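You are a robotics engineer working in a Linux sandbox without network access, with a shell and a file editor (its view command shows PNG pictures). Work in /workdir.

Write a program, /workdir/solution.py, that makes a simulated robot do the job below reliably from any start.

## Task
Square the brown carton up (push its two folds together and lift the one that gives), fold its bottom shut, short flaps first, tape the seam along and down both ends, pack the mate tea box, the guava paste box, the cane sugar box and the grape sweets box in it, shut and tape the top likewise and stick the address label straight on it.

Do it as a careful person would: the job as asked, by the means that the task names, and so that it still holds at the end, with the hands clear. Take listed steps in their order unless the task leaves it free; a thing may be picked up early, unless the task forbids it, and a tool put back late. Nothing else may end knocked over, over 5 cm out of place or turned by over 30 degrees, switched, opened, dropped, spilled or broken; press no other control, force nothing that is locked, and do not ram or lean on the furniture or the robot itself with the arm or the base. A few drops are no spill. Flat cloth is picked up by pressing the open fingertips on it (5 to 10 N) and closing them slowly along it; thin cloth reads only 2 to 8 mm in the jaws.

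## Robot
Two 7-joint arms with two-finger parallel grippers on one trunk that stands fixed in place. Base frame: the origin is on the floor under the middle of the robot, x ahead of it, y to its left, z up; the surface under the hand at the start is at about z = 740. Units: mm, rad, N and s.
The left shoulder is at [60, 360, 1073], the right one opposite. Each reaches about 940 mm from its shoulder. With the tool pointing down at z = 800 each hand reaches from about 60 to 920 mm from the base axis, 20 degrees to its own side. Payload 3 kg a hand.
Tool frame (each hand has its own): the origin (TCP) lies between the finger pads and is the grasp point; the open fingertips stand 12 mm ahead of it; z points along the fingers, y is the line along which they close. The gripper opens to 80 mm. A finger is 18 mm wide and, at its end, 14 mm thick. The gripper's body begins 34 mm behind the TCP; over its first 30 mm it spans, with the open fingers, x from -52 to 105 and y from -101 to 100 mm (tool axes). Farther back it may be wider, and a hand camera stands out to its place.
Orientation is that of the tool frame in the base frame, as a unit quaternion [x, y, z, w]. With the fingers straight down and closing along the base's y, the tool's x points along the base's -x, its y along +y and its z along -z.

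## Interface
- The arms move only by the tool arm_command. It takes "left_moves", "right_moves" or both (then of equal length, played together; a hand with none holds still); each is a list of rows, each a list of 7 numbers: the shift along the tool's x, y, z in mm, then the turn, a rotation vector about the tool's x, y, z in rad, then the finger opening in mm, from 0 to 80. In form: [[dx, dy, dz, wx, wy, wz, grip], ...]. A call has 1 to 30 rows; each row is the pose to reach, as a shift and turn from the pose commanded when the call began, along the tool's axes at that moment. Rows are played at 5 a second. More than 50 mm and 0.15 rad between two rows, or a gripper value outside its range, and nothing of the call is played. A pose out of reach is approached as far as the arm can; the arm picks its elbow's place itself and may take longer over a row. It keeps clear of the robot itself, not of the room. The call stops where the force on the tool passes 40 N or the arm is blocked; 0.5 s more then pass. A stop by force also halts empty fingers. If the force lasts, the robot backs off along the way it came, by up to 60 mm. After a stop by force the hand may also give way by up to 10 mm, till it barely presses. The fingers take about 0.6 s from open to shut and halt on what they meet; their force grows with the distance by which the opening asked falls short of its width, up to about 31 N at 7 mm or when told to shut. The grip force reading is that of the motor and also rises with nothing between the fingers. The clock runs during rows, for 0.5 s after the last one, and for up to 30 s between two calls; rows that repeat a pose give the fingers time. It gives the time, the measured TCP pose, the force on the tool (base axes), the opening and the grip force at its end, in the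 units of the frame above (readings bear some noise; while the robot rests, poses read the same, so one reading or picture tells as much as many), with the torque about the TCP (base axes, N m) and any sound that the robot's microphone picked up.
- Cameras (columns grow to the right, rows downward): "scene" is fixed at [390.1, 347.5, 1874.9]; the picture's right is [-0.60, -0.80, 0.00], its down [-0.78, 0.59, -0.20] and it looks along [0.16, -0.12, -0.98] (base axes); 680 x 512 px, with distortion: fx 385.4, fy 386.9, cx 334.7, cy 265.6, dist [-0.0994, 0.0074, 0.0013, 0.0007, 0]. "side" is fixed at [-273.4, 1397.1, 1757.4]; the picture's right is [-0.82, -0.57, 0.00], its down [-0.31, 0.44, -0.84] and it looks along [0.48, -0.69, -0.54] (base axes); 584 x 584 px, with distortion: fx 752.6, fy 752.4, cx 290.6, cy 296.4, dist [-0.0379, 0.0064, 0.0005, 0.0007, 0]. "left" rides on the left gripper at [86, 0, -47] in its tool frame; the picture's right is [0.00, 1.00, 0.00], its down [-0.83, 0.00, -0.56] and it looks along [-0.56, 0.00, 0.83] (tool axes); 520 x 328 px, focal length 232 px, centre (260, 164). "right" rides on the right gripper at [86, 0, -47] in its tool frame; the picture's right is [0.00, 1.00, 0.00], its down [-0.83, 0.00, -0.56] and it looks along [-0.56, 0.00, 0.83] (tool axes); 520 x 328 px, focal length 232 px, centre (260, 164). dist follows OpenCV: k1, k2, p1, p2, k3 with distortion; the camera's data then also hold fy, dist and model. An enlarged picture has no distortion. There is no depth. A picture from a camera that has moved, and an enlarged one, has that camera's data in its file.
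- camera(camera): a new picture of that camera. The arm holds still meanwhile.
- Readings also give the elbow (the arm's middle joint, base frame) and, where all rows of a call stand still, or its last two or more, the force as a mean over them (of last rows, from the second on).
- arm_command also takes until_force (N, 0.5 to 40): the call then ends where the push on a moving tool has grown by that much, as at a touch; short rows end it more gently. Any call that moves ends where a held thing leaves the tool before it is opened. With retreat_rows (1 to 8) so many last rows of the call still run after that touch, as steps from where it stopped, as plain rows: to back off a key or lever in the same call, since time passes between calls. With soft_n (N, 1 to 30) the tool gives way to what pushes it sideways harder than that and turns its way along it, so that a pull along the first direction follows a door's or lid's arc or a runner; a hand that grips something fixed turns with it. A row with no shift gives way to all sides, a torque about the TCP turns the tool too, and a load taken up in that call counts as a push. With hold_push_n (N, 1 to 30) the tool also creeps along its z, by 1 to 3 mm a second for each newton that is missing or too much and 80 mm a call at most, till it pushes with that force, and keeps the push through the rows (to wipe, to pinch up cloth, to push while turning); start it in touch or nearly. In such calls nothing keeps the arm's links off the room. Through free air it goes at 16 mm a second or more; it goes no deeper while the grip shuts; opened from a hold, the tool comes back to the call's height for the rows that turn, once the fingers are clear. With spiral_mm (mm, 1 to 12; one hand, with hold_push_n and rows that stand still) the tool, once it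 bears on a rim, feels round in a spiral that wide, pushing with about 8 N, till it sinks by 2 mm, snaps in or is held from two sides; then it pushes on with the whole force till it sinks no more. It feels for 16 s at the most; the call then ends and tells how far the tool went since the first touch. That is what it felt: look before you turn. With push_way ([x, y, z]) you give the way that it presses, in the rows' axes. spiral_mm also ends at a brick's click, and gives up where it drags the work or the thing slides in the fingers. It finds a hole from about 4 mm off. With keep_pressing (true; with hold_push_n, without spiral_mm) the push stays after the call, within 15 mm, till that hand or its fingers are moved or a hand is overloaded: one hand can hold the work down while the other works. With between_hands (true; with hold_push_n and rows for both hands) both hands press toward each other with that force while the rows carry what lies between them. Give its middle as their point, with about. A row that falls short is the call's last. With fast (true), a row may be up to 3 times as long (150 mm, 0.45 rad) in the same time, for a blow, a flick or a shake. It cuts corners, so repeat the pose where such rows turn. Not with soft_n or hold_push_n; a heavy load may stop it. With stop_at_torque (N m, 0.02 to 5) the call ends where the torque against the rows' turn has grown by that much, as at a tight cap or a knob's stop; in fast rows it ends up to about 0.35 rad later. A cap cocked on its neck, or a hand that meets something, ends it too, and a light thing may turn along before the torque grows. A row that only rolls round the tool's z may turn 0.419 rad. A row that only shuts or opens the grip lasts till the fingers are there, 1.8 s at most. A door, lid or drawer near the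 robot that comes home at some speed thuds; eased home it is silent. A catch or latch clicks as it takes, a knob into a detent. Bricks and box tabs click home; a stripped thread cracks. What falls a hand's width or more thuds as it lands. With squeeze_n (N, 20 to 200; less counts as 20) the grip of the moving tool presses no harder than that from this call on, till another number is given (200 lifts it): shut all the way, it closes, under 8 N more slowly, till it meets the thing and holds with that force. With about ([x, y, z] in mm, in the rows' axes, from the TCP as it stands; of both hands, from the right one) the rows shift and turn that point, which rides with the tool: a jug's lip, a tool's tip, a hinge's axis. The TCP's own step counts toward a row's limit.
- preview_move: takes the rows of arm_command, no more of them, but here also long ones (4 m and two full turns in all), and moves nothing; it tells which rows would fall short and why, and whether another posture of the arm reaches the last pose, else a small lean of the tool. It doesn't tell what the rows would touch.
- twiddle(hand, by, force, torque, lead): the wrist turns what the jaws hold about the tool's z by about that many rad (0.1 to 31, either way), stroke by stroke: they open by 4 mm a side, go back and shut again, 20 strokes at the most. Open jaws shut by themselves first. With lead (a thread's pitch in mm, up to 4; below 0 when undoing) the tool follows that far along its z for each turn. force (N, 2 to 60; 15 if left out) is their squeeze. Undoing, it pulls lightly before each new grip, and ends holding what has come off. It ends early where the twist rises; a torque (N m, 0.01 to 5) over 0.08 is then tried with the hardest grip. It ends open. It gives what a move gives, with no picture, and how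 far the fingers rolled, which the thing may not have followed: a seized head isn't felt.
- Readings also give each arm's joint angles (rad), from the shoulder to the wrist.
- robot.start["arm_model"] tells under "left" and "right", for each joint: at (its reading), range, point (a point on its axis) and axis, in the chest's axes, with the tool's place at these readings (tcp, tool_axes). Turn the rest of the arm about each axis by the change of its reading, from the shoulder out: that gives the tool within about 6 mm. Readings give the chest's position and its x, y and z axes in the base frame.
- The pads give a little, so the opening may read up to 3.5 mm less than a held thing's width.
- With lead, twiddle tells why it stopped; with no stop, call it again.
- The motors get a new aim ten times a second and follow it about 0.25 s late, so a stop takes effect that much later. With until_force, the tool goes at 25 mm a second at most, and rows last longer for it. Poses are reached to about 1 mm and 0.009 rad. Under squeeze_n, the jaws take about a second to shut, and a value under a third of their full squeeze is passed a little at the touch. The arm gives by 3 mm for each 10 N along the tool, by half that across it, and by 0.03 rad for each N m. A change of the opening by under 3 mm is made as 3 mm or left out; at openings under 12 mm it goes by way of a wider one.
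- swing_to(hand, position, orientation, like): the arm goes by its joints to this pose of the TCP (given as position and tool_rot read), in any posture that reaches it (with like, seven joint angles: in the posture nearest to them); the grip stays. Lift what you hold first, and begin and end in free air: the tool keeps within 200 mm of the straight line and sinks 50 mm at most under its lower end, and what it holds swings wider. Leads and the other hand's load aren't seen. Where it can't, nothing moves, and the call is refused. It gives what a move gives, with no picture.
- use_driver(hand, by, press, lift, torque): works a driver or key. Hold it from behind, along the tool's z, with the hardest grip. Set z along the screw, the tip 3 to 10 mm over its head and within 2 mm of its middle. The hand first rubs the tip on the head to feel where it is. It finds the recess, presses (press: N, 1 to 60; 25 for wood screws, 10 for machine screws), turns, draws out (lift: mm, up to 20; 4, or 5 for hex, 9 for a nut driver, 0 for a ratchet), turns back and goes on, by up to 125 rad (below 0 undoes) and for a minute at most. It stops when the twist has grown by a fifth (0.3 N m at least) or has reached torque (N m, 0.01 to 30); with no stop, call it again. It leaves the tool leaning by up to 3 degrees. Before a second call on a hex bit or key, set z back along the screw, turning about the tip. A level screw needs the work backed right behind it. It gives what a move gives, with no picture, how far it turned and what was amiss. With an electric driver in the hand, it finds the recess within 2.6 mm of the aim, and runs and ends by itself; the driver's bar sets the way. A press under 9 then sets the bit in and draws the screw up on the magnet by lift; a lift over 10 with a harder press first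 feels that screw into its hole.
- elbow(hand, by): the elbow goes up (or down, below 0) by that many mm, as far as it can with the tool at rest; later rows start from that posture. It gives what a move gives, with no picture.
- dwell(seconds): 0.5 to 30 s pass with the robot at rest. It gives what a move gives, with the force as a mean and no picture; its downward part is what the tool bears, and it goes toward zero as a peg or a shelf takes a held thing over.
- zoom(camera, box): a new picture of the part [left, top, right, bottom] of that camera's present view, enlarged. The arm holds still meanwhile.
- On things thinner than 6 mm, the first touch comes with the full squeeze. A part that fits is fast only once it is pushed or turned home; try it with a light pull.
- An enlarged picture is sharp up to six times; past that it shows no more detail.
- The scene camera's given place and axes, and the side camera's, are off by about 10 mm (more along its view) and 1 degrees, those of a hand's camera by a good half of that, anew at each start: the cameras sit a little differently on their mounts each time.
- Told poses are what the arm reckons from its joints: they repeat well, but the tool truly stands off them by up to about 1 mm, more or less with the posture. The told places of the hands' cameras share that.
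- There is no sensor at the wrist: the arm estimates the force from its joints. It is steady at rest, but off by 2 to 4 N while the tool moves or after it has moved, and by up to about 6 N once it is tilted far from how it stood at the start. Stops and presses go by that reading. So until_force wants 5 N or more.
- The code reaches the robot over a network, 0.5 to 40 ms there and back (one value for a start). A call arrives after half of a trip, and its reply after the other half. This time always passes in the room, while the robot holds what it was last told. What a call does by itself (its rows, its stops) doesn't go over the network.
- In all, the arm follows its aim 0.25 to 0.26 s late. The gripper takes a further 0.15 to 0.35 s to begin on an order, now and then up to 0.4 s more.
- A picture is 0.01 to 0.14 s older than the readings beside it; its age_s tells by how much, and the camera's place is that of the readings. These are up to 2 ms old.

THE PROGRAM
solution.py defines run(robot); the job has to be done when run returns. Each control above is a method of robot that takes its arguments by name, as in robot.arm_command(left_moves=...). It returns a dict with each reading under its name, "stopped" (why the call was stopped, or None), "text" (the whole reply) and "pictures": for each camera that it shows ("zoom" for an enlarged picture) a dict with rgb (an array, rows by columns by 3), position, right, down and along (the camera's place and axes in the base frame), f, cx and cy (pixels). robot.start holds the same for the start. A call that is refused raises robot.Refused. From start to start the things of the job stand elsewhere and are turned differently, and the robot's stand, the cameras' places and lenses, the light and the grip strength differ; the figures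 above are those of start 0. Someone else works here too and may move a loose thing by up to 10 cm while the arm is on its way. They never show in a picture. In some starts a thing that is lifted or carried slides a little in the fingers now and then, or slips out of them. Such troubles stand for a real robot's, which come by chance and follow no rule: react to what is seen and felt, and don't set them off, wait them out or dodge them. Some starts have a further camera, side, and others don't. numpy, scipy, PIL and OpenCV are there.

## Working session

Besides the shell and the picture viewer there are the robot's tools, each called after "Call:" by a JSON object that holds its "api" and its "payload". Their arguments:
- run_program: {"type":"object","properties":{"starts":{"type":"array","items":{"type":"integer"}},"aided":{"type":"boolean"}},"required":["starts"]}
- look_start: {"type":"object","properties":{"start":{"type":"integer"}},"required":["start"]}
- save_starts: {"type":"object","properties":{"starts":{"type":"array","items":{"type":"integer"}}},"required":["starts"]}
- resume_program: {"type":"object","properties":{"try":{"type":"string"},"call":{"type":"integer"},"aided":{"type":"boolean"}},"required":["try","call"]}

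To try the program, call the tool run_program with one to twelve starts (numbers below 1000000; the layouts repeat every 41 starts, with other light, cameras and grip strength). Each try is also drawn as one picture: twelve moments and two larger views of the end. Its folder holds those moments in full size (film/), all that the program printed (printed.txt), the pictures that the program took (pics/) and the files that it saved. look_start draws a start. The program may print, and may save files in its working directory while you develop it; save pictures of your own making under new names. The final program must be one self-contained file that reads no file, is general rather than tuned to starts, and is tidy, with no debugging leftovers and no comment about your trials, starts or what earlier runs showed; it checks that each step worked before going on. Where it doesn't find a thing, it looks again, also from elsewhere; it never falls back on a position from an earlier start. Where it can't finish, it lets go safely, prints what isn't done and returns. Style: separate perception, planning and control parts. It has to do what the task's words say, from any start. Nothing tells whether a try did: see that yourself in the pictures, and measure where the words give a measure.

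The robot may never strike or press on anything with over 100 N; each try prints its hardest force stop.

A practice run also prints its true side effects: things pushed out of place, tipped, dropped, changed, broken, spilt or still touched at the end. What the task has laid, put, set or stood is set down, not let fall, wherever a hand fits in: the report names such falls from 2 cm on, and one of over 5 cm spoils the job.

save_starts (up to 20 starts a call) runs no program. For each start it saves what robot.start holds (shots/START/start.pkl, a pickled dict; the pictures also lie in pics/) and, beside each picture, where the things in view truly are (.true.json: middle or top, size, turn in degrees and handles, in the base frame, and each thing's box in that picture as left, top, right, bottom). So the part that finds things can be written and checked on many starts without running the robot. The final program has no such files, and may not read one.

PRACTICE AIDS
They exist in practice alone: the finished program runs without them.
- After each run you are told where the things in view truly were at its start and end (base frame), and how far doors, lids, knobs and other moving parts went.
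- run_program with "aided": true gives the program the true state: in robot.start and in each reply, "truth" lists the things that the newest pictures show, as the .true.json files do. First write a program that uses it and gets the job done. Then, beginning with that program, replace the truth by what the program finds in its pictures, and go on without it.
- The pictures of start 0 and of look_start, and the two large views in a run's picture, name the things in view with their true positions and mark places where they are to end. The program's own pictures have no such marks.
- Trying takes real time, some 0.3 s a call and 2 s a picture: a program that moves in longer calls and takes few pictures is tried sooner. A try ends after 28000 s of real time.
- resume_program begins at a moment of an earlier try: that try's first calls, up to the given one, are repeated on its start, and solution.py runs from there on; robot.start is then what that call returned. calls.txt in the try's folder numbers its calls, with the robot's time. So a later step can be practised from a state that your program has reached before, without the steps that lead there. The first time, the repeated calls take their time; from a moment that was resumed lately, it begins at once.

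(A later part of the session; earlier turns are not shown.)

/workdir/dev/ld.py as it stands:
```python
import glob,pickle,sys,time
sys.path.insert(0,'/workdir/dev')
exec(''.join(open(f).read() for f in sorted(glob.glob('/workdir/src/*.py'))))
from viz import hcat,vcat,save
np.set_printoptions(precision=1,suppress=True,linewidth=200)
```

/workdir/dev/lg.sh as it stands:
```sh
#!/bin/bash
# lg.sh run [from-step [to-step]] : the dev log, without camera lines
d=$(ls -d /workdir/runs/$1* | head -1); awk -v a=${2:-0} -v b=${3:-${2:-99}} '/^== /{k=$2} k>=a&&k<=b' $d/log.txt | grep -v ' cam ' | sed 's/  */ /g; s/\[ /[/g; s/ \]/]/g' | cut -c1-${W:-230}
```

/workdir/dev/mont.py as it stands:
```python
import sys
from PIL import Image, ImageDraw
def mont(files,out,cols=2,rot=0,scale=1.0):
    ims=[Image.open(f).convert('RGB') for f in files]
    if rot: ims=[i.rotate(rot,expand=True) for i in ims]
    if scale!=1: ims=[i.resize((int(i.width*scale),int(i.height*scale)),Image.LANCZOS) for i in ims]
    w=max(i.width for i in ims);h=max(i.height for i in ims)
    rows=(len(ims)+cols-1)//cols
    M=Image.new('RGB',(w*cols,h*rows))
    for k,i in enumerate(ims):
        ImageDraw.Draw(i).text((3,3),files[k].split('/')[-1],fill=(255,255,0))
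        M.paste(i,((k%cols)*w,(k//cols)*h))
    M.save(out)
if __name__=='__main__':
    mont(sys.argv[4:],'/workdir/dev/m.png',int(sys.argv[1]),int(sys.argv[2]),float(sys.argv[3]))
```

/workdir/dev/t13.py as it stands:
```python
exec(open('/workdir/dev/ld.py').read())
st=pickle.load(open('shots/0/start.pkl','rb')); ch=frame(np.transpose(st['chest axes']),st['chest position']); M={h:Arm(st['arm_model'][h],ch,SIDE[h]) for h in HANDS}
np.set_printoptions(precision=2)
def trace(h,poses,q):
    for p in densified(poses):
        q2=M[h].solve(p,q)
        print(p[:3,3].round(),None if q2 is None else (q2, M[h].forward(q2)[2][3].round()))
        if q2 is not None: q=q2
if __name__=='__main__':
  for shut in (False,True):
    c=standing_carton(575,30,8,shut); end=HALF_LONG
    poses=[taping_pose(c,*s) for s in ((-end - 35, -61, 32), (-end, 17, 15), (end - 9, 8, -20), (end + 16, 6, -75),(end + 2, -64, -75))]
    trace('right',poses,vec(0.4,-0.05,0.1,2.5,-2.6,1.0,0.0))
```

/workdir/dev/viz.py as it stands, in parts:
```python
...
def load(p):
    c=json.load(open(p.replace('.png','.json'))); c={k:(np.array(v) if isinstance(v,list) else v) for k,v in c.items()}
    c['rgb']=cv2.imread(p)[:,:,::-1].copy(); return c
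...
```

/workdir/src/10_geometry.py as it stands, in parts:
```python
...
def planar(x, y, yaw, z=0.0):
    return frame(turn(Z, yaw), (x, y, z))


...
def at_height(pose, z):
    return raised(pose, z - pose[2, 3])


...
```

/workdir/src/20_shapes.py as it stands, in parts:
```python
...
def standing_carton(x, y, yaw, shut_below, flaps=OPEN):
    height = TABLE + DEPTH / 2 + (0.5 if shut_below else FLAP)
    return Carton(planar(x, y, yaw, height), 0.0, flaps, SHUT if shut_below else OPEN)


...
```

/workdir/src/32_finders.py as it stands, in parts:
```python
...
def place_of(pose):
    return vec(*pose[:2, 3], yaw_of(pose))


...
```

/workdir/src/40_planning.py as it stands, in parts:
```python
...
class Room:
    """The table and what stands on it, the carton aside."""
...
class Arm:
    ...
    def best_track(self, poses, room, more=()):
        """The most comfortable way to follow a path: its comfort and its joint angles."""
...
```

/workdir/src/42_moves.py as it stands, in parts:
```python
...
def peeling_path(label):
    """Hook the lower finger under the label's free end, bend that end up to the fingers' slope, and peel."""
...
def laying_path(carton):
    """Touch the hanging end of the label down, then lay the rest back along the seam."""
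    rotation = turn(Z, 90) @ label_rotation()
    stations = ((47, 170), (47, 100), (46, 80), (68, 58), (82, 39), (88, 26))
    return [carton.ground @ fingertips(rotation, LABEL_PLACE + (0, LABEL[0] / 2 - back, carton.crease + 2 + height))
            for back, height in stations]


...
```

```bash
cd /workdir; dev/lg.sh 053 4 | tail -14;  dev/lg.sh 053 5 99 | head -120
```

```text
#121 225s tape/lay_tape R[573 315 954] F[-1.3 9.2 -4.5] w22 | C[500 28 876] y-90 t90 w90 bb=90 fb=90 lb=92 rb=93 heard: rip
#122 230s tape/lay_tape R[575 279 1026] F[0.6 -0.3 -5.4] w23 | C[501 29 876] y-90 t90 w90 bb=90 fb=90 lb=92 rb=93 
#123 232s lay_tape/release_carton L[578 32 1017] F[-0.1 0.7 0.] w72 | C[501 29 876] y-90 t90 w90 bb=90 fb=90 lb=92 rb=93 
#124 234s travel/rise L[578 32 1212] F[-0.1 0. 0.1] w72 | C[501 29 876] y-90 t90 w90 bb=90 fb=90 lb=92 rb=93 
#125 238s park/travel L[441 570 1212] F[-1.4 0. -0.6] w72 | C[501 29 876] y-90 t90 w90 bb=90 fb=90 lb=92 rb=93 
#126 242s tape/lay_tape R[576 -202 1209] F[1.3 0.9 -6.4] w22 | C[501 29 876] y-90 t90 w90 bb=90 fb=90 lb=92 rb=93 heard: snap
#127 247s put_gun_back/travel R[578 -238 1225] F[3.2 -0.6 -5.9] w22 | C[501 29 876] y-90 t90 w90 bb=90 fb=90 lb=92 rb=93 
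#128 250s put_gun_back/travel R[578 -238 796] F[1.4 -1.3 -4.7] w22 | C[501 29 876] y-90 t90 w90 bb=90 fb=90 lb=92 rb=93 
#129 252s tape/put_gun_back R[578 -238 777] F[-0.1 -2.1 2.6] w22 | C[501 29 876] y-90 t90 w90 bb=90 fb=90 lb=92 rb=93 
#130 254s put_gun_back/grip R[578 -238 777] F[1.2 -0.5 -1.] w50 | C[501 29 876] y-90 t90 w90 bb=90 fb=90 lb=92 rb=93 
#131 255s tape/put_gun_back R[577 -228 820] F[0.1 -0.1 -3.4] w50 | C[501 29 876] y-90 t90 w90 bb=90 fb=90 lb=92 rb=93 
#132 257s travel/rise R[576 -228 1143] F[1.3 -2.6 -3.6] w50 | C[501 29 876] y-90 t90 w90 bb=90 fb=90 lb=92 rb=93 
#133 261s look_from/travel L[557 223 1130] F[-0.3 -0.5 0.] w80 R[558 -158 1130] F[-0.5 -2.5 -2.7] w80 | C[501 29 876] y-90 t90 w90 bb=90 fb=90 lb=92 rb=93 
 carton [577.6 29.7 -0.5] skew 0.5 [91.3 87.3 89.9 90.] sup 0.91/846 moved [-0.1 -2.1 -0.7] err[-0.2 0.7 0.5] -0.5 | C[501 29 876] y-90 t90 w90 bb=90 fb=90 lb=92 rb=93
== 5 laying the carton down (after call 135)
#136 264s tip_over/travel L[527 206 1183] F[2. -2.6 -5.8] w36 R[525 -145 1183] F[-0.1 2.5 0.1] w36 | C[501 29 876] y-90 t90 w90 bb=90 fb=90 lb=92 rb=93 
#137 267s tip_over/travel L[528 204 901] F[1.8 -3. -5.9] w36 R[525 -145 901] F[0.9 1.6 0.8] w36 | C[501 29 876] y-90 t90 w90 bb=90 fb=90 lb=92 rb=93 
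 carton [577.3 31. -0.4] skew 1.4 [89.8 91.8 90.7 89.6] sup 0.50/685 moved [-0.3 1.2 0.1] err[-0.4 0.7 0.5] -0.4 | C[501 29 876] y-90 t90 w90 bb=90 fb=90 lb=92 rb=93
#140 268s _run_code/tip_over L[527 161 900] F[2.4 -1.6 -6.6] w36 R[525 -101 901] F[-0.2 1.5 -0.8] w36 | C[501 29 876] y-90 t90 w90 bb=90 fb=90 lb=92 rb=93 
#141 270s _run_code/tip_over L[528 157 901] F[2.1 13.4 -4.7] w36 R[526 -96 901] F[-0.9 -12.7 2.] w37 | C[502 30 876] y-91 t90 w90 bb=90 fb=90 lb=92 rb=93 
#142 275s _run_code/tip_over L[615 156 883] F[1.8 10.7 -8.3] w36 R[614 -97 883] F[2.1 -11.4 0.6] w36 | C[590 29 909] y-91 t180 w90 bb=90 fb=90 lb=92 rb=92 
#143 277s _run_code/tip_over L[615 156 870] F[2.2 11.8 -8.5] w36 R[614 -97 870] F[-0.2 -12.5 2.3] w36 | C[591 29 896] y-90 t180 w90 bb=90 fb=90 lb=92 rb=92 
#144 279s _run_code/tip_over L[615 194 870] F[2.5 -1. -7.5] w36 R[613 -135 871] F[1.3 2.6 1.6] w36 | C[589 29 895] y-91 t180 w90 bb=90 fb=90 lb=92 rb=92 
#145 281s travel/rise L[615 194 1158] F[2.4 -1.6 -5.6] w36 R[613 -136 1158] F[1.1 1.1 -0.5] w36 | C[589 29 895] y-91 t180 w90 bb=90 fb=90 lb=92 rb=92 
#146 286s look_from/travel L[571 220 1130] F[-0.9 -0.4 0.] w80 R[570 -160 1130] F[1. 1. -2.1] w80 | C[589 29 895] y-91 t180 w90 bb=90 fb=90 lb=92 rb=92 
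 carton [588.7 30.6 -0.5] skew -0.1 [1.2 0.9 0.5 0.1] sup 0.91/1013 moved [-1. 1. -0.1] err[-0.3 1.5 0.4] 0.5 | C[589 29 895] y-91 t180 w90 bb=90 fb=90 lb=92 rb=92
== 6 standing the carton on its bottom (after call 148)
#149 290s park/travel R[440 -569 1130] F[1.9 0.7 -2.] w80 | C[589 29 895] y-91 t180 w90 bb=90 fb=90 lb=92 rb=92 
#150 293s travel/swing swing_to L[420 32 1190] F[2. -1.8 -5.4] w80 | C[589 29 895] y-91 t180 w90 bb=90 fb=90 lb=92 rb=92 
#151 295s stand_up/travel L[420 32 1190] F[1.9 -2. -5.5] w50 | C[589 29 895] y-91 t180 w90 bb=90 fb=90 lb=92 rb=92 
#152 297s stand_up/travel L[418 32 896] F[2.6 -0.8 -4.3] w50 | C[589 29 895] y-91 t180 w90 bb=90 fb=90 lb=92 rb=92 
 carton [588.5 33. -0.4] skew -0.1 [2.2 0.2 0.5 -2.] sup 0.41/268 moved [-0.2 2.4 0.2] err[-0.5 3.9 0.4] 0.6 | C[589 29 895] y-91 t180 w90 bb=90 fb=90 lb=92 rb=92
#154 299s _run_code/stand_up L[474 32 896] F[1.8 -1.4 -4.3] w50 | C[589 29 895] y-91 t180 w90 bb=90 fb=90 lb=92 rb=92 
#155 301s stand_up/grip L[474 32 895] F[1.7 -1.5 -4.3] w3 | C[589 29 896] y-91 t180 w90 bb=90 fb=90 lb=92 rb=92 
#156 307s _run_code/stand_up L[652 33 947] F[-1.1 -1. -1.3] w3 | C[655 32 832] y-88 t93 w90 bb=90 fb=90 lb=92 rb=92 
#157 309s _run_code/stand_up L[652 32 917] F[-1. 0.3 2.6] w3 | C[653 31 802] y-88 t90 w90 bb=90 fb=90 lb=92 rb=92 
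#158 310s stand_up/grip L[652 32 916] F[-0.8 0.3 -0.3] w30 | C[653 31 802] y-88 t90 w90 bb=90 fb=90 lb=92 rb=92 
#159 312s _run_code/stand_up L[652 32 966] F[0. 0.1 -0.6] w30 | C[653 31 802] y-88 t90 w90 bb=90 fb=90 lb=92 rb=92 
#160 313s travel/rise L[652 33 1130] F[-0.8 0.6 -0.6] w30 | C[653 31 802] y-88 t90 w90 bb=90 fb=90 lb=92 rb=92 
#161 316s look_from/travel L[555 219 1130] F[-0.7 -0.1 -0.7] w80 R[555 -161 1130] F[1.8 -1. -2.2] w80 | C[653 31 802] y-88 t90 w90 bb=90 fb=90 lb=92 rb=92 
 carton [575.9 29. 1.9] skew 0.0 [2.3 1.4 -1.5 -0.1] sup 0.84/850 moved [0.9 -1. 0.2] err[-0.3 0.5 -1.] -0.1 | C[653 31 802] y-88 t90 w90 bb=90 fb=90 lb=92 rb=92
== 7 opening the top (after call 163)
#164 321s spread/travel L[629 71 1131] F[-0.3 1.5 -0.8] w80 R[520 -13 1129] F[0.4 -1.5 -3.] w80 | C[653 31 802] y-88 t90 w90 bb=90 fb=90 lb=92 rb=92 
#165 322s spread/travel L[628 71 978] F[-1.2 1.2 0.2] w80 R[520 -13 977] F[0.9 -0.7 -1.6] w80 | C[653 31 802] y-88 t90 w90 bb=90 fb=90 lb=92 rb=92 
 carton [575.7 29.7 1.9] skew -0.3 [-3.6 -2.6 -0.2 -1.1] sup 0.80/1249 moved [-0.3 0.8 0.1] err[-0.6 1. -1.] -0.1 | C[653 31 802] y-88 t90 w90 bb=90 fb=90 lb=92 rb=92
#168 324s _run_code/spread L[628 71 928] F[-0.2 1. -0.7] w80 R[520 -13 927] F[2.3 -0.6 -0.2] w80 | C[653 31 802] y-88 t90 w90 bb=90 fb=90 lb=92 rb=92 
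#169 328s _run_code/spread L[705 72 875] F[-5.2 -0.9 5.8] w80 R[444 -15 876] F[3.4 0.6 2.4] w80 | C[654 29 802] y-89 t90 w90 bb=90 bt=-93 fb=90 ft=-91 lb=92 rb=92 
#170 336s spread/wait dwell L[705 72 875] F[-4.9 -1. 5.5] w80 R[444 -15 875] F[3.1 0.1 1.2] w80 | C[654 29 802] y-89 t90 w90 bb=90 bt=-94 fb=90 ft=-91 lb=92 rb=92 
#171 339s _run_code/spread L[669 71 925] F[-1.1 0.9 -0.7] w80 R[480 -15 925] F[1.3 1.1 -3.] w80 | C[654 30 802] y-89 t90 w90 bb=90 bt=-55 fb=90 ft=-53 lb=92 rb=92 
#172 341s travel/rise L[669 72 1130] F[0. 0.7 0.1] w80 R[480 -15 1130] F[0.9 0.1 -3.3] w80 | C[654 30 802] y-89 t90 w90 bb=90 bt=-55 fb=90 ft=-53 lb=92 rb=92 
#173 344s travel/swing swing_to L[556 219 1130] F[0.7 1. 0.5] w80 | C[654 30 802] y-89 t90 w90 bb=90 bt=-55 fb=90 ft=-53 lb=92 rb=91 
#174 346s look_from/travel L[556 218 1130] F[-0.5 0.5 0.2] w80 R[556 -161 1130] F[1.3 0.5 -1.7] w80 | C[654 30 802] y-89 t90 w90 bb=90 bt=-55 fb=90 ft=-53 lb=92 rb=91 
 carton [577.8 28.7 1.4] skew 0.0 [-53. -56.3 0.3 -1.5] sup 0.85/1400 moved [1.9 -0.3 -0.5] err[0.6 0.5 -1.] 0.4 | C[654 30 802] y-89 t90 w90 bb=90 bt=-55 fb=90 ft=-53 lb=92 rb=91
== 8 packing the guava paste box (after call 176)
#177 349s look_from/travel L[500 627 1130] F[-0.8 0.1 0.4] w80 | C[654 30 802] y-89 t90 w90 bb=90 bt=-55 fb=90 ft=-53 lb=92 rb=91 
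 locate other [437.5 527.2 88.7] score 0.63 sup 0.68/91 guava paste box err[-1.5 -0.8] 1.7
#179 354s pack/travel L[437 508 1130] F[-0.6 0.3 -2.7] w80 | C[654 30 802] y-89 t90 w90 bb=90 bt=-55 fb=90 ft=-53 lb=92 rb=91 
#180 356s pack/travel L[437 509 814] F[-0.3 1. -1.] w80 | C[654 30 802] y-89 t90 w90 bb=90 bt=-55 fb=90 ft=-53 lb=92 rb=91 
#181 358s _run_code/pack L[437 509 769] F[-0.6 0.4 -1.3] w80 | C[654 30 802] y-89 t90 w90 bb=90 bt=-55 fb=90 ft=-53 lb=92 rb=91 
#182 361s pack/grip L[437 509 769] F[-1.3 0.1 -1.] w53 | C[654 30 802] y-89 t90 w90 bb=90 bt=-55 fb=90 ft=-53 lb=92 rb=91 
#183 363s travel/rise L[437 510 1130] F[0. 0.8 -3.7] w53 | C[654 30 802] y-89 t90 w90 bb=90 bt=-55 fb=90 ft=-53 lb=92 rb=91 
#184 366s pack/travel L[560 28 1131] F[-0.9 1.2 -2.] w53 | C[654 30 802] y-89 t90 w90 bb=90 bt=-55 fb=90 ft=-53 lb=92 rb=91 
#185 367s pack/travel L[560 28 1021] F[0.1 -0.5 -1.7] w53 | C[654 30 802] y-89 t90 w90 bb=90 bt=-55 fb=90 ft=-53 lb=92 rb=91 
#186 369s _run_code/pack L[560 28 932] F[0.4 1.4 -1.4] w53 | C[654 30 802] y-89 t90 w90 bb=90 bt=-55 fb=90 ft=-53 lb=92 rb=91 
#187 373s _run_code/pack L[560 9 804] F[-0.9 0. -2.5] w53 | C[654 30 802] y-89 t90 w90 bb=90 bt=-55 fb=90 ft=-53 lb=90 rb=91 
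#188 374s _run_code/pack L[561 9 791] F[-0.9 0.1 -3.3] w53 | C[654 30 802] y-89 t90 w90 bb=90 bt=-55 fb=90 ft=-53 lb=90 rb=91 
#189 376s pack/grip L[561 9 791] F[-0.7 0.1 -1.5] w63 | C[654 31 802] y-89 t90 w90 bb=90 bt=-55 fb=90 ft=-53 lb=90 rb=91 
#190 378s _run_code/pack L[561 29 856] F[-1.8 1.4 0.2] w63 | C[654 31 802] y-89 t90 w90 bb=90 bt=-55 fb=90 ft=-53 lb=90 rb=91 
#191 380s _run_code/pack L[560 27 1022] F[-1.1 0.6 0.5] w63 | C[654 31 802] y-89 t90 w90 bb=90 bt=-55 fb=90 ft=-53 lb=90 rb=91 
#192 382s travel/rise L[560 28 1131] F[-0.3 -0.3 -0.8] w63 | C[654 31 802] y-89 t90 w90 bb=90 bt=-55 fb=90 ft=-53 lb=90 rb=91 
#193 385s look_from/travel L[558 218 1130] F[-0.5 -0.4 -0.3] w80 R[558 -162 1130] F[0.8 -0.4 -0.6] w80 | C[654 31 802] y-89 t90 w90 bb=90 bt=-55 fb=90 ft=-53 lb=90 rb=91 
 carton [577.2 29.9 1.4] skew 0.0 [-53.3 -55.9 -2.7 -2.] sup 0.84/1395 moved [-0.7 1.2 0.1] err[-0.1 0.8 -1.] 0.4 | C[654 31 802] y-89 t90 w90 bb=90 bt=-55 fb=90 ft=-53 lb=90 rb=91
== 9 packing the grape sweets box (after call 195)
#196 387s look_from/travel L[698 490 1131] F[-0.1 0.9 -0.6] w80 | C[654 31 802] y-89 t90 w90 bb=90 bt=-55 fb=90 ft=-53 lb=90 rb=90 
 locate other [718.6 390.8 102.3] score 0.51 sup 0.98/170 grape sweets box err[-0.4 -0.2] -0.7
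#198 392s travel/swing swing_to L[723 373 1130] F[0.5 0.3 -1.4] w80 | C[654 31 802] y-89 t90 w90 bb=90 bt=-55 fb=90 ft=-53 lb=90 rb=90 
#199 393s pack/travel L[723 373 1130] F[0.5 0.6 -1.2] w80 | C[654 31 802] y-89 t90 w90 bb=90 bt=-55 fb=90 ft=-53 lb=90 rb=90 
#200 395s pack/travel L[723 372 812] F[0.7 1.1 -2.5] w80 | C[654 31 802] y-89 t90 w90 bb=90 bt=-55 fb=90 ft=-53 lb=90 rb=90 
#201 397s _run_code/pack L[723 373 767] F[-0.2 1.2 -1.5] w80 | C[654 31 802] y-89 t90 w90 bb=90 bt=-55 fb=90 ft=-53 lb=90 rb=90 
#202 400s pack/grip L[723 373 767] F[-0.2 1.5 -1.2] w47 | C[654 31 802] y-89 t90 w90 bb=90 bt=-55 fb=90 ft=-53 lb=90 rb=90 
#203 402s travel/rise L[722 373 1130] F[0. -0.2 -3.9] w47 | C[654 31 802] y-89 t90 w90 bb=90 bt=-55 fb=90 ft=-53 lb=90 rb=90 
#204 405s pack/travel L[559 30 1130] F[0.4 -0.3 -0.6] w47 | C[654 31 802] y-89 t90 w90 bb=90 bt=-55 fb=90 ft=-53 lb=90 rb=90 
#205 407s pack/travel L[559 29 1022] F[-1.3 -0.2 0.6] w47 | C[654 31 802] y-89 t90 w90 bb=90 bt=-55 fb=90 ft=-53 lb=90 rb=90 
#206 408s _run_code/pack L[559 29 932] F[-1. 0.7 -0.9] w47 | C[654 31 802] y-89 t90 w90 bb=90 bt=-55 fb=90 ft=-53 lb=90 rb=90 
#207 413s _run_code/pack L[560 48 803] F[0. 1.4 6.2] w46 | C[654 30 802] y-89 t90 w90 bb=90 bt=-55 fb=90 ft=-53 lb=90 rb=90 
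#208 415s _run_code/pack L[560 46 801] F[-8.7 5.1 28.6] w42 | C[654 30 802] y-89 t90 w90 bb=90 bt=-55 fb=90 ft=-53 lb=90 rb=90 heard: crack
#209 418s pack/grip L[561 47 804] F[0.1 1.7 5.7] w58 | C[655 24 802] y-89 t90 w90 bb=90 bt=-55 fb=90 ft=-53 lb=90 rb=90 
#210 421s _run_code/pack L[560 29 856] F[-0.1 -0.2 -0.4] w58 | C[655 24 802] y-89 t90 w90 bb=90 bt=-55 fb=90 ft=-53 lb=90 rb=90 
#211 422s _run_code/pack L[559 29 1022] F[-0.9 1.3 -0.3] w58 | C[655 24 802] y-89 t90 w90 bb=90 bt=-55 fb=90 ft=-53 lb=90 rb=90 
#212 424s travel/rise L[559 29 1130] F[-0.7 0.5 0.5] w58 | C[655 24 802] y-89 t90 w90 bb=90 bt=-55 fb=90 ft=-53 lb=90 rb=90 
#213 427s look_from/travel L[558 220 1131] F[-0.1 0.3 0.8] w80 R[557 -161 1130] F[2.5 -2.4 -1.9] w80 | C[655 24 802] y-89 t90 w90 bb=90 bt=-55 fb=90 ft=-53 lb=90 rb=90 
 carton [578.7 24.1 1.3] skew 0.0 [-53. -55.7 -3.1 -2.3] sup 0.85/1368 moved [1.6 -5.8 -0.2] err[0.5 1.8 -1.] 0.3 | C[655 24 802] y-89 t90 w90 bb=90 bt=-55 fb=90 ft=-53 lb=90 rb=90
== 10 packing the mate tea box (after call 215)
#216 429s look_from/travel L[500 484 1130] F[-0.3 0.7 -0.7] w80 | C[655 24 802] y-89 t90 w90 bb=90 bt=-55 fb=90 ft=-53 lb=90 rb=90 
 locate other [506. 384.8 44.1] score 0.56 sup 0.93/133 mate tea box err[0. -0.2] 0.1
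#218 433s pack/travel L[493 372 1130] F[0.1 0.7 -0.8] w80 | C[655 24 802] y-89 t90 w90 bb=90 bt=-55 fb=90 ft=-53 lb=90 rb=90 
#219 435s pack/travel L[493 372 818] F[-0.5 -0.6 -0.4] w80 | C[655 24 802] y-89 t90 w90 bb=90 bt=-55 fb=90 ft=-53 lb=90 rb=90 
#220 437s _run_code/pack L[494 371 773] F[-0.2 0.3 -1.1] w80 | C[655 24 802] y-89 t90 w90 bb=90 bt=-55 fb=90 ft=-53 lb=90 rb=90 
#221 440s pack/grip L[493 371 773] F[-0.2 0.3 -0.9] w55 | C[655 24 802] y-89 t90 w90 bb=90 bt=-55 fb=90 ft=-53 lb=90 rb=90 
#222 442s travel/rise L[493 372 1130] F[-1.6 0.6 -3.8] w55 | C[655 24 802] y-89 t90 w90 bb=90 bt=-55 fb=90 ft=-53 lb=90 rb=90 
#223 445s pack/travel L[561 25 1130] F[-0.7 -0.4 -0.7] w55 | C[655 24 802] y-89 t90 w90 bb=90 bt=-55 fb=90 ft=-53 lb=90 rb=90 
#224 447s pack/travel L[561 24 1022] F[-0.2 0.4 -1.] w55 | C[655 24 802] y-89 t90 w90 bb=90 bt=-55 fb=90 ft=-53 lb=90 rb=90 
#225 448s _run_code/pack L[561 24 932] F[-0.6 0.7 0.2] w55 | C[655 24 802] y-89 t90 w90 bb=90 bt=-55 fb=90 ft=-53 lb=90 rb=90 
#226 452s _run_code/pack L[560 23 828] F[-1.4 1.3 0.5] w55 | C[655 24 802] y-89 t90 w90 bb=90 bt=-55 fb=90 ft=-53 lb=90 rb=90 
#227 453s _run_code/pack L[561 23 816] F[-1.8 2.1 -0.9] w55 | C[655 24 802] y-89 t90 w90 bb=90 bt=-55 fb=90 ft=-53 lb=90 rb=90 
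#228 455s pack/grip L[561 23 816] F[-1.8 2.2 0.1] w64 | C[655 24 802] y-89 t90 w90 bb=90 bt=-55 fb=90 ft=-53 lb=90 rb=90 
#229 457s _run_code/pack L[560 24 856] F[-0.1 1. 0.8] w64 | C[655 24 802] y-89 t90 w90 bb=90 bt=-55 fb=90 ft=-53 lb=90 rb=90 
#230 459s _run_code/pack L[560 24 1022] F[-1.4 1.3 -0.8] w64 | C[655 24 802] y-89 t90 w90 bb=90 bt=-55 fb=90 ft=-53 lb=90 rb=90 
#231 460s travel/rise L[560 24 1130] F[0.1 0.2 -0.7] w64 | C[655 24 802] y-89 t90 w90 bb=90 bt=-55 fb=90 ft=-53 lb=90 rb=90 
#232 463s look_from/travel L[559 214 1130] F[0.3 0.8 -1.2] w80 R[559 -166 1130] F[0.2 0.6 -2.4] w80 | C[655 24 802] y-89 t90 w90 bb=90 bt=-55 fb=90 ft=-53 lb=90 rb=90 
 carton [578.4 23.8 1.1] skew -0.0 [-53.1 -54.9 -1.8 -2.8] sup 0.85/1358 moved [-0.4 -0.3 -0.2] err[0.1 1.3 -1.] 0.1 | C[655 24 802] y-89 t90 w90 bb=90 bt=-55 fb=90 ft=-53 lb=90 rb=90
== 11 packing the cane sugar box (after call 234)
#235 465s look_from/travel L[598 455 1130] F[0.2 0.9 0.3] w80 | C[655 24 802] y-89 t90 w90 bb=90 bt=-55 fb=90 ft=-53 lb=90 rb=90 
 locate other [618.8 354.6 117.1] score 0.77 sup 0.97/124 cane sugar box err[-0.2 -0.4] 0.1
#237 471s travel/swing swing_to L[628 339 1130] F[-0.4 -0.5 -2.6] w80 | C[655 24 802] y-89 t90 w90 bb=90 bt=-55 fb=90 ft=-53 lb=90 rb=90 
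#238 472s pack/travel L[628 339 1130] F[-0.3 -0.7 -2.6] w80 | C[655 24 802] y-89 t90 w90 bb=90 bt=-55 fb=90 ft=-53 lb=90 rb=90 
#239 474s pack/travel L[627 339 811] F[-1. 0.3 -1.3] w80 | C[655 24 802] y-89 t90 w90 bb=90 bt=-55 fb=90 ft=-53 lb=90 rb=90 
#240 476s _run_code/pack L[627 339 765] F[-1. 0.5 -1.9] w80 | C[655 24 802] y-89 t90 w90 bb=90 bt=-55 fb=90 ft=-53 lb=90 rb=90 
#241 478s pack/grip L[627 339 765] F[-1.4 0.6 -1.8] w51 | C[655 24 802] y-89 t90 w90 bb=90 bt=-55 fb=90 ft=-53 lb=90 rb=90 
#242 481s travel/rise L[627 339 1130] F[0.3 0.5 -3.6] w51 | C[655 24 802] y-89 t90 w90 bb=90 bt=-55 fb=90 ft=-53 lb=90 rb=90 
#243 484s pack/travel L[560 24 1130] F[-1.3 0.3 -1.9] w51 | C[655 24 802] y-89 t90 w90 bb=90 bt=-55 fb=90 ft=-53 lb=90 rb=90 
#244 486s pack/travel L[561 24 1021] F[-1.2 -0.2 -0.4] w51 | C[655 24 802] y-89 t90 w90 bb=90 bt=-55 fb=90 ft=-53 lb=90 rb=90 
#245 487s _run_code/pack L[560 23 932] F[-0.1 1.3 0.2] w51 | C[655 24 802] y-89 t90 w90 bb=90 bt=-55 fb=90 ft=-53 lb=90 rb=90 
#246 490s _run_code/pack L[560 24 858] F[-0.3 0.7 -1.2] w51 | C[655 24 802] y-89 t90 w90 bb=90 bt=-55 fb=90 ft=-53 lb=90 rb=90 
#247 491s _run_code/pack L[560 23 846] F[0.5 1.4 -0.3] w51 | C[655 24 802] y-89 t90 w90 bb=90 bt=-55 fb=90 ft=-53 lb=90 rb=90 
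#248 493s pack/grip L[560 23 846] F[0.6 1.4 1.3] w60 | C[655 24 802] y-89 t90 w90 bb=90 bt=-55 fb=90 ft=-53 lb=90 rb=90 
#249 494s _run_code/pack L[560 23 858] F[0.5 1.7 1.] w60 | C[655 24 802] y-89 t90 w90 bb=90 bt=-55 fb=90 ft=-53 lb=90 rb=90 
#250 496s _run_code/pack L[560 24 1021] F[-0.8 0.2 0.1] w60 | C[655 24 802] y-89 t90 w90 bb=90 bt=-55 fb=90 ft=-53 lb=90 rb=90 
#251 497s travel/rise L[560 24 1130] F[-0.6 0.3 0.7] w60 | C[655 24 802] y-89 t90 w90 bb=90 bt=-55 fb=90 ft=-53 lb=90 rb=90 
#252 500s look_from/travel L[558 214 1130] F[-1.3 -0.3 -0.3] w80 R[558 -166 1130] F[0.7 -2. -1.2] w80 | C[655 24 802] y-89 t90 w90 bb=90 bt=-55 fb=90 ft=-53 lb=90 rb=90 
 carton [578.3 23.9 1.1] skew -0.0 [-53.6 -55.2 -1.2 -3.4] sup 0.83/1354 moved [-0. 0.1 0.] err[0.1 1.4 -1.] 0.1 | C[655 24 802] y-89 t90 w90 bb=90 bt=-55 fb=90 ft=-53 lb=90 rb=90
== 12 shutting the top (after call 254)
#255 504s fold_short_flaps/travel L[577 183 1176] F[1. -0.9 -3.6] w0 R[583 -137 1176] F[2.3 0.4 -0.3] w0 | C[655 24 802] y-89 t90 w90 bb=90 bt=-55 fb=90 ft=-53 lb=90 rb=90 
#256 507s fold_short_flaps/travel L[576 184 917] F[1. -0.5 -3.2] w0 R[582 -137 917] F[-0.4 -1.4 -0.8] w0 | C[655 24 802] y-89 t90 w90 bb=90 bt=-55 fb=90 ft=-53 lb=90 rb=90 
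```

```bash
cd /workdir; dev/lg.sh 053 12 99 | grep -v "travel\|rise" | sed 's/bb=90 //; s/fb=90 //; s/lb=9. rb=9. *//' | cut -c1-200; python3 dev/mont.py 2 0 0.55 runs/053_start0/v195_carton.jpg runs/053_start0/v215_carton.jpg runs/053_start0/v234_carton.jpg runs/053_start0/v254_carton.jpg
```

```text
== 12 shutting the top (after call 254)
 carton [578.4 23.3 0.9] skew 0.1 [-53.6 -54. -1.9 8.6] sup 0.63/1142 moved [0.1 -0.6 -0.2] err[0.2 0.7 -1.] -0.1 | C[655 24 802] y-89 t90 w90 bt=-55 ft=-53 
#259 509s shut/fold_short_flaps L[577 164 918] F[1.2 -0.1 -3.] w0 R[582 -116 917] F[2.2 -1.1 0.] w0 | C[655 24 802] y-89 t90 w90 bt=-55 ft=-53 
#260 515s shut/fold_short_flaps L[578 111 852] F[-1.6 10.4 4.9] w0 R[581 -64 852] F[-1.2 -11.5 3.7] w0 | C[657 25 802] y-89 t90 w90 bt=-55 ft=-53 lb=90 lt=150 rb=90 rt=155 
#261 525s fold_short_flaps/wait dwell L[578 111 852] F[-1.9 11. 5.3] w0 R[582 -64 852] F[-0.5 -11.3 3.2] w0 | C[657 25 802] y-89 t90 w90 bt=-55 ft=-53 lb=90 lt=152 rb=90 rt=156 
#262 528s shut/fold_short_flaps L[578 106 907] F[0.6 -0.1 -2.6] w0 R[581 -58 906] F[0.7 -2.5 -1.2] w0 | C[657 25 802] y-89 t90 w90 bt=-55 ft=-53 lb=90 lt=92 rb=90 rt=94 
 carton [580. 24.9 1.2] skew -0.0 [-53.3 -55. 87.3 87.7] sup 0.81/1195 moved [1.7 1. 0.1] err[-0.2 1.5 -1.] 0.2 | C[657 25 802] y-89 t90 w90 bt=-55 ft=-53 lb=90 lt=92 rb=90 rt=94
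 carton [580.3 24.8 1.4] skew -0.6 [-49.1 -49.8 87.3 87.7] sup 0.95/1115 moved [0.3 -0.1 0.1] err[0.1 0.7 -1.] 0.4 | C[657 25 802] y-89 t90 w90 bt=-55 ft=-53 lb=90 lt=92 rb=90 rt=94
#271 547s shut/fold_long_flaps L[617 65 879] F[-7.7 0.9 9.5] w80 R[538 -16 883] F[5.1 -1. 6.8] w80 | C[657 25 802] y-89 t90 w90 bt=85 ft=86 lb=90 lt=92 rb=90 rt=94 
#272 551s fold_long_flaps/wait dwell L[617 65 878] F[-7.4 1. 8.4] w80 R[538 -16 882] F[5.1 -0.7 6.1] w80 | C[657 25 802] y-89 t90 w90 bt=86 ft=87 lb=90 lt=92 rb=90 rt=94 
#273 553s shut/fold_long_flaps L[646 66 925] F[-0.4 1.9 -0.2] w80 R[513 -17 925] F[1.7 -1. -1.8] w80 | C[657 25 802] y-89 t90 w90 bt=45 ft=47 lb=90 lt=92 rb=90 rt=94 
 carton [580.1 24.3 1.4] skew -0.0 [46.9 43.6 89.7 89.8] sup 0.95/1260 moved [0.1 -0.6 0.2] err[-0.1 1.1 -1.] 0.4 | C[657 25 802] y-89 t90 w90 bt=45 ft=47 lb=90 lt=92 rb=90 rt=94
== 13 taping the top (after call 278)
#281 567s tape/hold_carton L[580 89 881] F[1.5 1. 8.9] w72 | C[657 25 802] y-89 t90 w90 bt=87 ft=86 lb=90 lt=92 rb=90 rt=94 
#282 569s tape/hold_carton L[580 89 878] F[-1.6 0.9 17.6] w72 | C[657 25 802] y-89 t90 w90 bt=90 ft=90 lb=90 lt=92 rb=90 rt=94 
 carton [580. 25.4 1.3] skew -0.1 [90.8 90.7 89.8 90.] sup 0.83/446 moved [-0.1 1.1 -0.1] err[-0.2 2.1 -1.] 0.3 | C[657 25 802] y-89 t90 w90 bt=90 ft=90 lb=90 lt=92 rb=90 rt=94
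 locate red [528.5 -250.4 6.5] score 0.81 sup 0.96/138 red tape gun err[0.5 0.6] -0.5
#289 579s tape/take_gun R[583 -244 772] F[0.8 -1.1 -1.6] w50 | C[657 25 802] y-89 t90 w90 bt=90 ft=90 lb=90 lt=92 rb=90 rt=94 
#290 581s take_gun/grip R[584 -243 775] F[2.2 0.7 3.7] w23 | C[657 25 802] y-89 t90 w90 bt=90 ft=90 lb=90 lt=92 rb=90 rt=94 
#291 582s tape/take_gun R[582 -244 811] F[0. -0.6 -6.] w22 | C[657 25 802] y-89 t90 w90 bt=90 ft=90 lb=90 lt=92 rb=90 rt=94 
#295 594s tape/lay_tape R[584 -232 938] F[-0.3 1.6 -5.1] w22 | C[657 25 802] y-89 t90 w90 bt=90 ft=90 lb=90 lt=92 rb=90 rt=94 
#296 596s tape/lay_tape R[583 -216 937] F[-2.4 -5.4 -2.6] w22 | C[657 25 802] y-89 t90 w90 bt=90 ft=90 lb=90 lt=92 rb=90 rt=94 heard: rip
#297 598s tape/lay_tape R[583 -213 989] F[-1.7 -5.9 -4.8] w23 | C[657 25 802] y-89 t90 w90 bt=90 ft=90 lb=90 lt=92 rb=90 rt=94 heard: snap, rip
#298 604s tape/lay_tape R[580 -129 1057] F[0.1 -1.5 -5.5] w22 | C[657 25 802] y-89 t90 w90 bt=90 ft=90 lb=90 lt=92 rb=90 rt=94 
#299 606s tape/lay_tape R[581 -113 1058] F[-0.5 -1.7 9.7] w22 | C[657 25 802] y-89 t90 w90 bt=91 ft=90 lb=90 lt=96 rb=90 rt=94 heard: rip
#300 608s tape/lay_tape R[580 -67 1054] F[0.3 -1.8 9.4] w22 | C[657 25 802] y-89 t90 w90 bt=91 ft=90 lb=90 lt=96 rb=90 rt=94 heard: rip
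#301 610s lay_tape/release_carton L[578 89 940] F[0.1 0.3 -1.8] w73 | C[657 25 802] y-89 t90 w90 bt=91 ft=90 lb=90 lt=96 rb=90 rt=94 
#304 620s tape/lay_tape R[578 52 1061] F[0.5 -2. 9.1] w22 | C[657 25 802] y-89 t90 w90 bt=91 ft=90 lb=90 lt=96 rb=90 rt=94 heard: rip, rip
#305 623s tape/lay_tape R[576 160 1058] F[0. -1.1 7.2] w22 | C[657 25 802] y-89 t90 w90 bt=91 ft=90 lb=90 lt=96 rb=90 rt=94 heard: rip, rip
#306 628s tape/lay_tape R[572 265 1003] F[-1.4 -0.7 -2.2] w22 | C[657 25 802] y-89 t90 w90 bt=91 ft=90 lb=90 lt=96 rb=90 rt=94 
#307 632s tape/lay_tape R[571 321 927] F[-1.4 0.1 -2.9] w22 | C[657 25 802] y-89 t90 w90 bt=91 ft=90 lb=90 lt=96 rb=90 rt=94 
#310 641s lay_tape/hold_carton L[580 26 877] F[0.1 0.9 -1.] w73 | C[657 25 802] y-89 t90 w90 bt=91 ft=90 lb=90 lt=96 rb=90 rt=94 
#311 642s lay_tape/hold_carton L[581 26 876] F[-3.6 3.6 9.] w73 | C[657 25 802] y-89 t90 w90 bt=91 ft=90 lb=90 lt=96 rb=90 rt=94 
#312 644s tape/lay_tape R[570 310 929] F[-1.8 9.9 -5.2] w22 | C[657 23 802] y-89 t90 w90 bt=91 ft=90 lb=90 lt=96 rb=90 rt=94 heard: rip
#313 646s tape/lay_tape R[570 309 879] F[-0.9 6.8 -3.2] w22 | C[657 23 802] y-89 t90 w90 bt=91 ft=90 lb=90 lt=96 rb=90 rt=94 heard: rip, snap, rip
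#314 652s tape/lay_tape R[572 273 950] F[-0.6 -0.2 -5.7] w22 | C[657 23 802] y-89 t90 w90 bt=91 ft=90 lb=90 lt=96 rb=90 rt=94 
#315 654s lay_tape/release_carton L[580 25 940] F[1. 1.2 -0.8] w73 | C[657 23 802] y-88 t90 w90 bt=91 ft=90 lb=90 lt=96 rb=90 rt=94 
#318 664s tape/lay_tape R[583 -208 1133] F[-0.9 1.4 -5.7] w22 | C[657 23 802] y-88 t90 w90 bt=91 ft=90 lb=90 lt=96 rb=90 rt=94 heard: snap
#321 673s tape/put_gun_back R[584 -244 777] F[0.6 -0.6 4.6] w22 | C[657 23 802] y-88 t90 w90 bt=91 ft=90 lb=90 lt=96 rb=90 rt=94 
#322 676s put_gun_back/grip R[584 -244 777] F[1.7 -0.7 -2.3] w50 | C[657 23 802] y-88 t90 w90 bt=91 ft=90 lb=90 lt=96 rb=90 rt=94 
#323 677s tape/put_gun_back R[582 -234 820] F[1.7 -1.2 -2.6] w50 | C[657 23 802] y-88 t90 w90 bt=91 ft=90 lb=90 lt=96 rb=90 rt=94 
 carton [580.4 21.8 1.4] skew -0.1 [87.4 88.9 89.8 90.] sup 0.93/767 moved [0.4 -3.6 0.1] err[0.2 0.6 -1.] -0.6 | C[657 23 802] y-88 t90 w90 bt=91 ft=90 lb=90 lt=96 rb=90 rt=94
== 14 sticking the label on (after call 327)
 locate white [565.1 -370.6 0.3] score 0.89 sup 0.98/392 address label err[0.1 -0.6] 0.3
#333 694s _run_code/label R[502 -371 840] F[-1. -0.7 -1.3] w30 | C[657 23 802] y-88 t90 w90 bt=91 ft=90 lb=90 lt=96 rb=90 rt=94 
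#334 697s _run_code/label R[523 -370 844] F[-1. 0.4 -4.6] w30 | C[657 23 802] y-88 t90 w90 bt=91 ft=90 lb=90 lt=96 rb=90 rt=94 
#335 699s label/grip R[523 -370 844] F[0.1 1. -3.6] w0 | C[657 23 802] y-88 t90 w90 bt=91 ft=90 lb=90 lt=96 rb=90 rt=94 
#336 704s _run_code/label R[513 -370 979] F[2.1 -2.1 -2.6] w0 | C[657 23 802] y-88 t90 w90 bt=91 ft=90 lb=90 lt=96 rb=90 rt=94 
#339 710s label/hold_carton L[578 114 878] F[-0.6 0.8 1.8] w72 | C[657 23 802] y-88 t90 w90 bt=91 ft=90 lb=90 lt=96 rb=90 rt=94 
#340 711s label/hold_carton L[578 114 878] F[-6.7 2.3 17.8] w72 | C[657 23 802] y-89 t90 w90 bt=91 ft=90 lb=90 lt=96 rb=90 rt=94 
#342 REFUSED swing_to it found no way there; nothing moved
 SETBACK the right arm cannot swing there: it found no way there; nothing moved
END 342 C[657 23 802] y-89 t90 w90 bt=91 ft=90 lb=90 lt=96 rb=90 rt=94
```

View /workdir/dev/m.png

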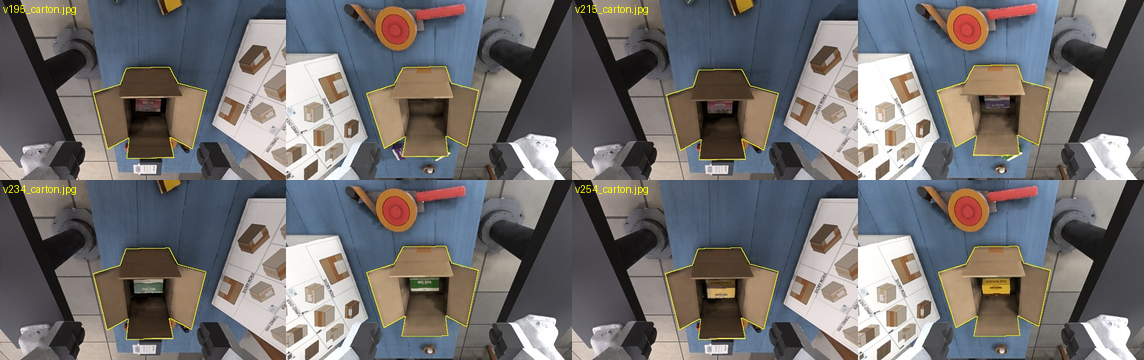

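```bash
cd /workdir
cat > dev/t15.py <<'E'
exec(open('/workdir/dev/t13.py').read().split("if __name__")[0])
import json
room=Room(); room.things={}; room.clearance=lambda *a,**k:99
def truth_of(n):
    t={}
    for f in glob.glob(f'/workdir/shots/{n}/pics/*.true.json'):
        for o in json.load(open(f))['things']: t[o['name']]=o
    return t
for n in range(0,41,3):
    l=truth_of(n)['address label']; L=planar(*l['centre'][:2],l['yaw']+90,815); c=standing_carton(max(560,l['centre'][0]-20),20,0,True)
    P=peeling_path(L); Q=laying_path(c)
    a,ta=M['right'].best_track(P,room); b,tb=M['right'].best_track(Q,room); d,td=M['right'].best_track(P+[at_height(P[-1],1040)]+Q,room)
    print(n,place_of(L),'%.2f %.2f %.2f'%(a,b,d),None if ta is None else ta[3],tb[-1],None if td is None else td[-1])
E
python3 dev/t15.py; python3 dev/mont.py 2 0 1 runs/053_start0/v139_carton.jpg runs/053_start0/v153_carton.jpg
```

```text
0 [ 565. -370.    0.] 0.43 0.50 0.36 [ 1.57  0.97 -1.28  2.61  2.35  0.68 -3.13] [-0.79  1.08  1.24  2.26 -0.96  0.4  -2.12] [-0.74  0.96  1.2   2.29 -0.76  0.31 -2.26]
3 [ 677. -383.  -24.] 0.56 0.55 0.46 [ 0.    0.43 -0.08  2.16 -1.97  0.2   0.7 ] [-0.03  0.55  0.55  1.97  0.71  0.51 -3.33] [ 0.24  0.5   0.25  1.95  0.92  0.61 -3.45]
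6 [ 610. -445.   -3.] 0.49 0.50 0.06 [-1.3   0.62  0.95  2.33 -2.45  0.25  0.29] [-0.74  1.07  1.22  2.18 -0.85  0.42 -2.23] [ 1.73  1.35 -1.51  2.15  2.02  1.67 -3.57]
9 [ 565. -420.    0.] 0.49 0.50 0.11 [ 1.6  -0.7  -2.    2.5  -2.46  0.35  0.17] [-0.79  1.08  1.24  2.26 -0.96  0.4  -2.12] [ 1.83  1.46 -1.55  2.25  2.1   1.76 -3.53]
12 [ 523. -398.  -19.] 0.51 0.50 0.37 [-0.15  0.13  0.05  2.59 -2.57  0.28  1.19] [-0.79  1.08  1.24  2.26 -0.96  0.4  -2.12] [ 2.4  -0.94 -1.95  2.29 -0.73  0.3  -2.28]
15 [ 565. -470.    0.] 0.50 0.50 0.14 [-1.64  0.75  1.11  2.45 -2.45  0.28  0.02] [-0.79  1.08  1.24  2.26 -0.96  0.4  -2.12] [ 1.83  1.49 -1.56  2.26  2.12  1.78 -3.52]
18 [ 565. -520.    0.] 0.50 0.50 0.23 [-1.68  0.76  1.05  2.38 -2.41  0.19 -0.11] [-0.79  1.08  1.24  2.26 -0.96  0.4  -2.12] [-0.73  0.92  1.19  2.3  -0.67  0.29 -2.32]
21 [ 530. -500.   12.] 0.48 0.50 0.33 [-1.41  0.43  1.05  2.43  2.36  0.06  1.64] [-0.79  1.08  1.24  2.26 -0.96  0.4  -2.12] [ 2.44 -0.86 -1.97  2.32 -0.52  0.25 -2.43]
24 [ 565. -370.    0.] 0.43 0.50 0.36 [ 1.57  0.97 -1.28  2.61  2.35  0.68 -3.13] [-0.79  1.08  1.24  2.26 -0.96  0.4  -2.12] [-0.74  0.96  1.2   2.29 -0.76  0.31 -2.26]
27 [ 604. -333.    4.] 0.47 0.50 0.17 [-1.04  0.53  0.92  2.38 -2.47  0.28  0.47] [-0.75  1.07  1.22  2.2  -0.87  0.41 -2.21] [ 0.65  0.34 -0.12  2.16  1.22  0.64 -3.61]
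30 [ 565. -370.    0.] 0.43 0.50 0.36 [ 1.57  0.97 -1.28  2.61  2.35  0.68 -3.13] [-0.79  1.08  1.24  2.26 -0.96  0.4  -2.12] [-0.74  0.96  1.2   2.29 -0.76  0.31 -2.26]
33 [ 565. -370.    0.] 0.43 0.50 0.36 [ 1.57  0.97 -1.28  2.61  2.35  0.68 -3.13] [-0.79  1.08  1.24  2.26 -0.96  0.4  -2.12] [-0.74  0.96  1.2   2.29 -0.76  0.31 -2.26]
36 [ 503. -375.   -3.] 0.45 0.50 0.29 [ 1.53 -0.52 -1.83  2.71 -2.57  0.43  0.51] [-0.79  1.08  1.24  2.26 -0.96  0.4  -2.12] [ 2.39 -0.97 -1.94  2.29 -0.78  0.32 -2.24]
39 [ 735. -493.   -7.] 0.49 0.54 0.42 [ 0.58  0.75 -0.72  1.98  2.    0.31 -3.19] [-0.02  0.68  0.51  1.75  0.56  0.6  -3.23] [-0.07  0.7   0.57  1.76  0.5   0.58 -3.19]
```

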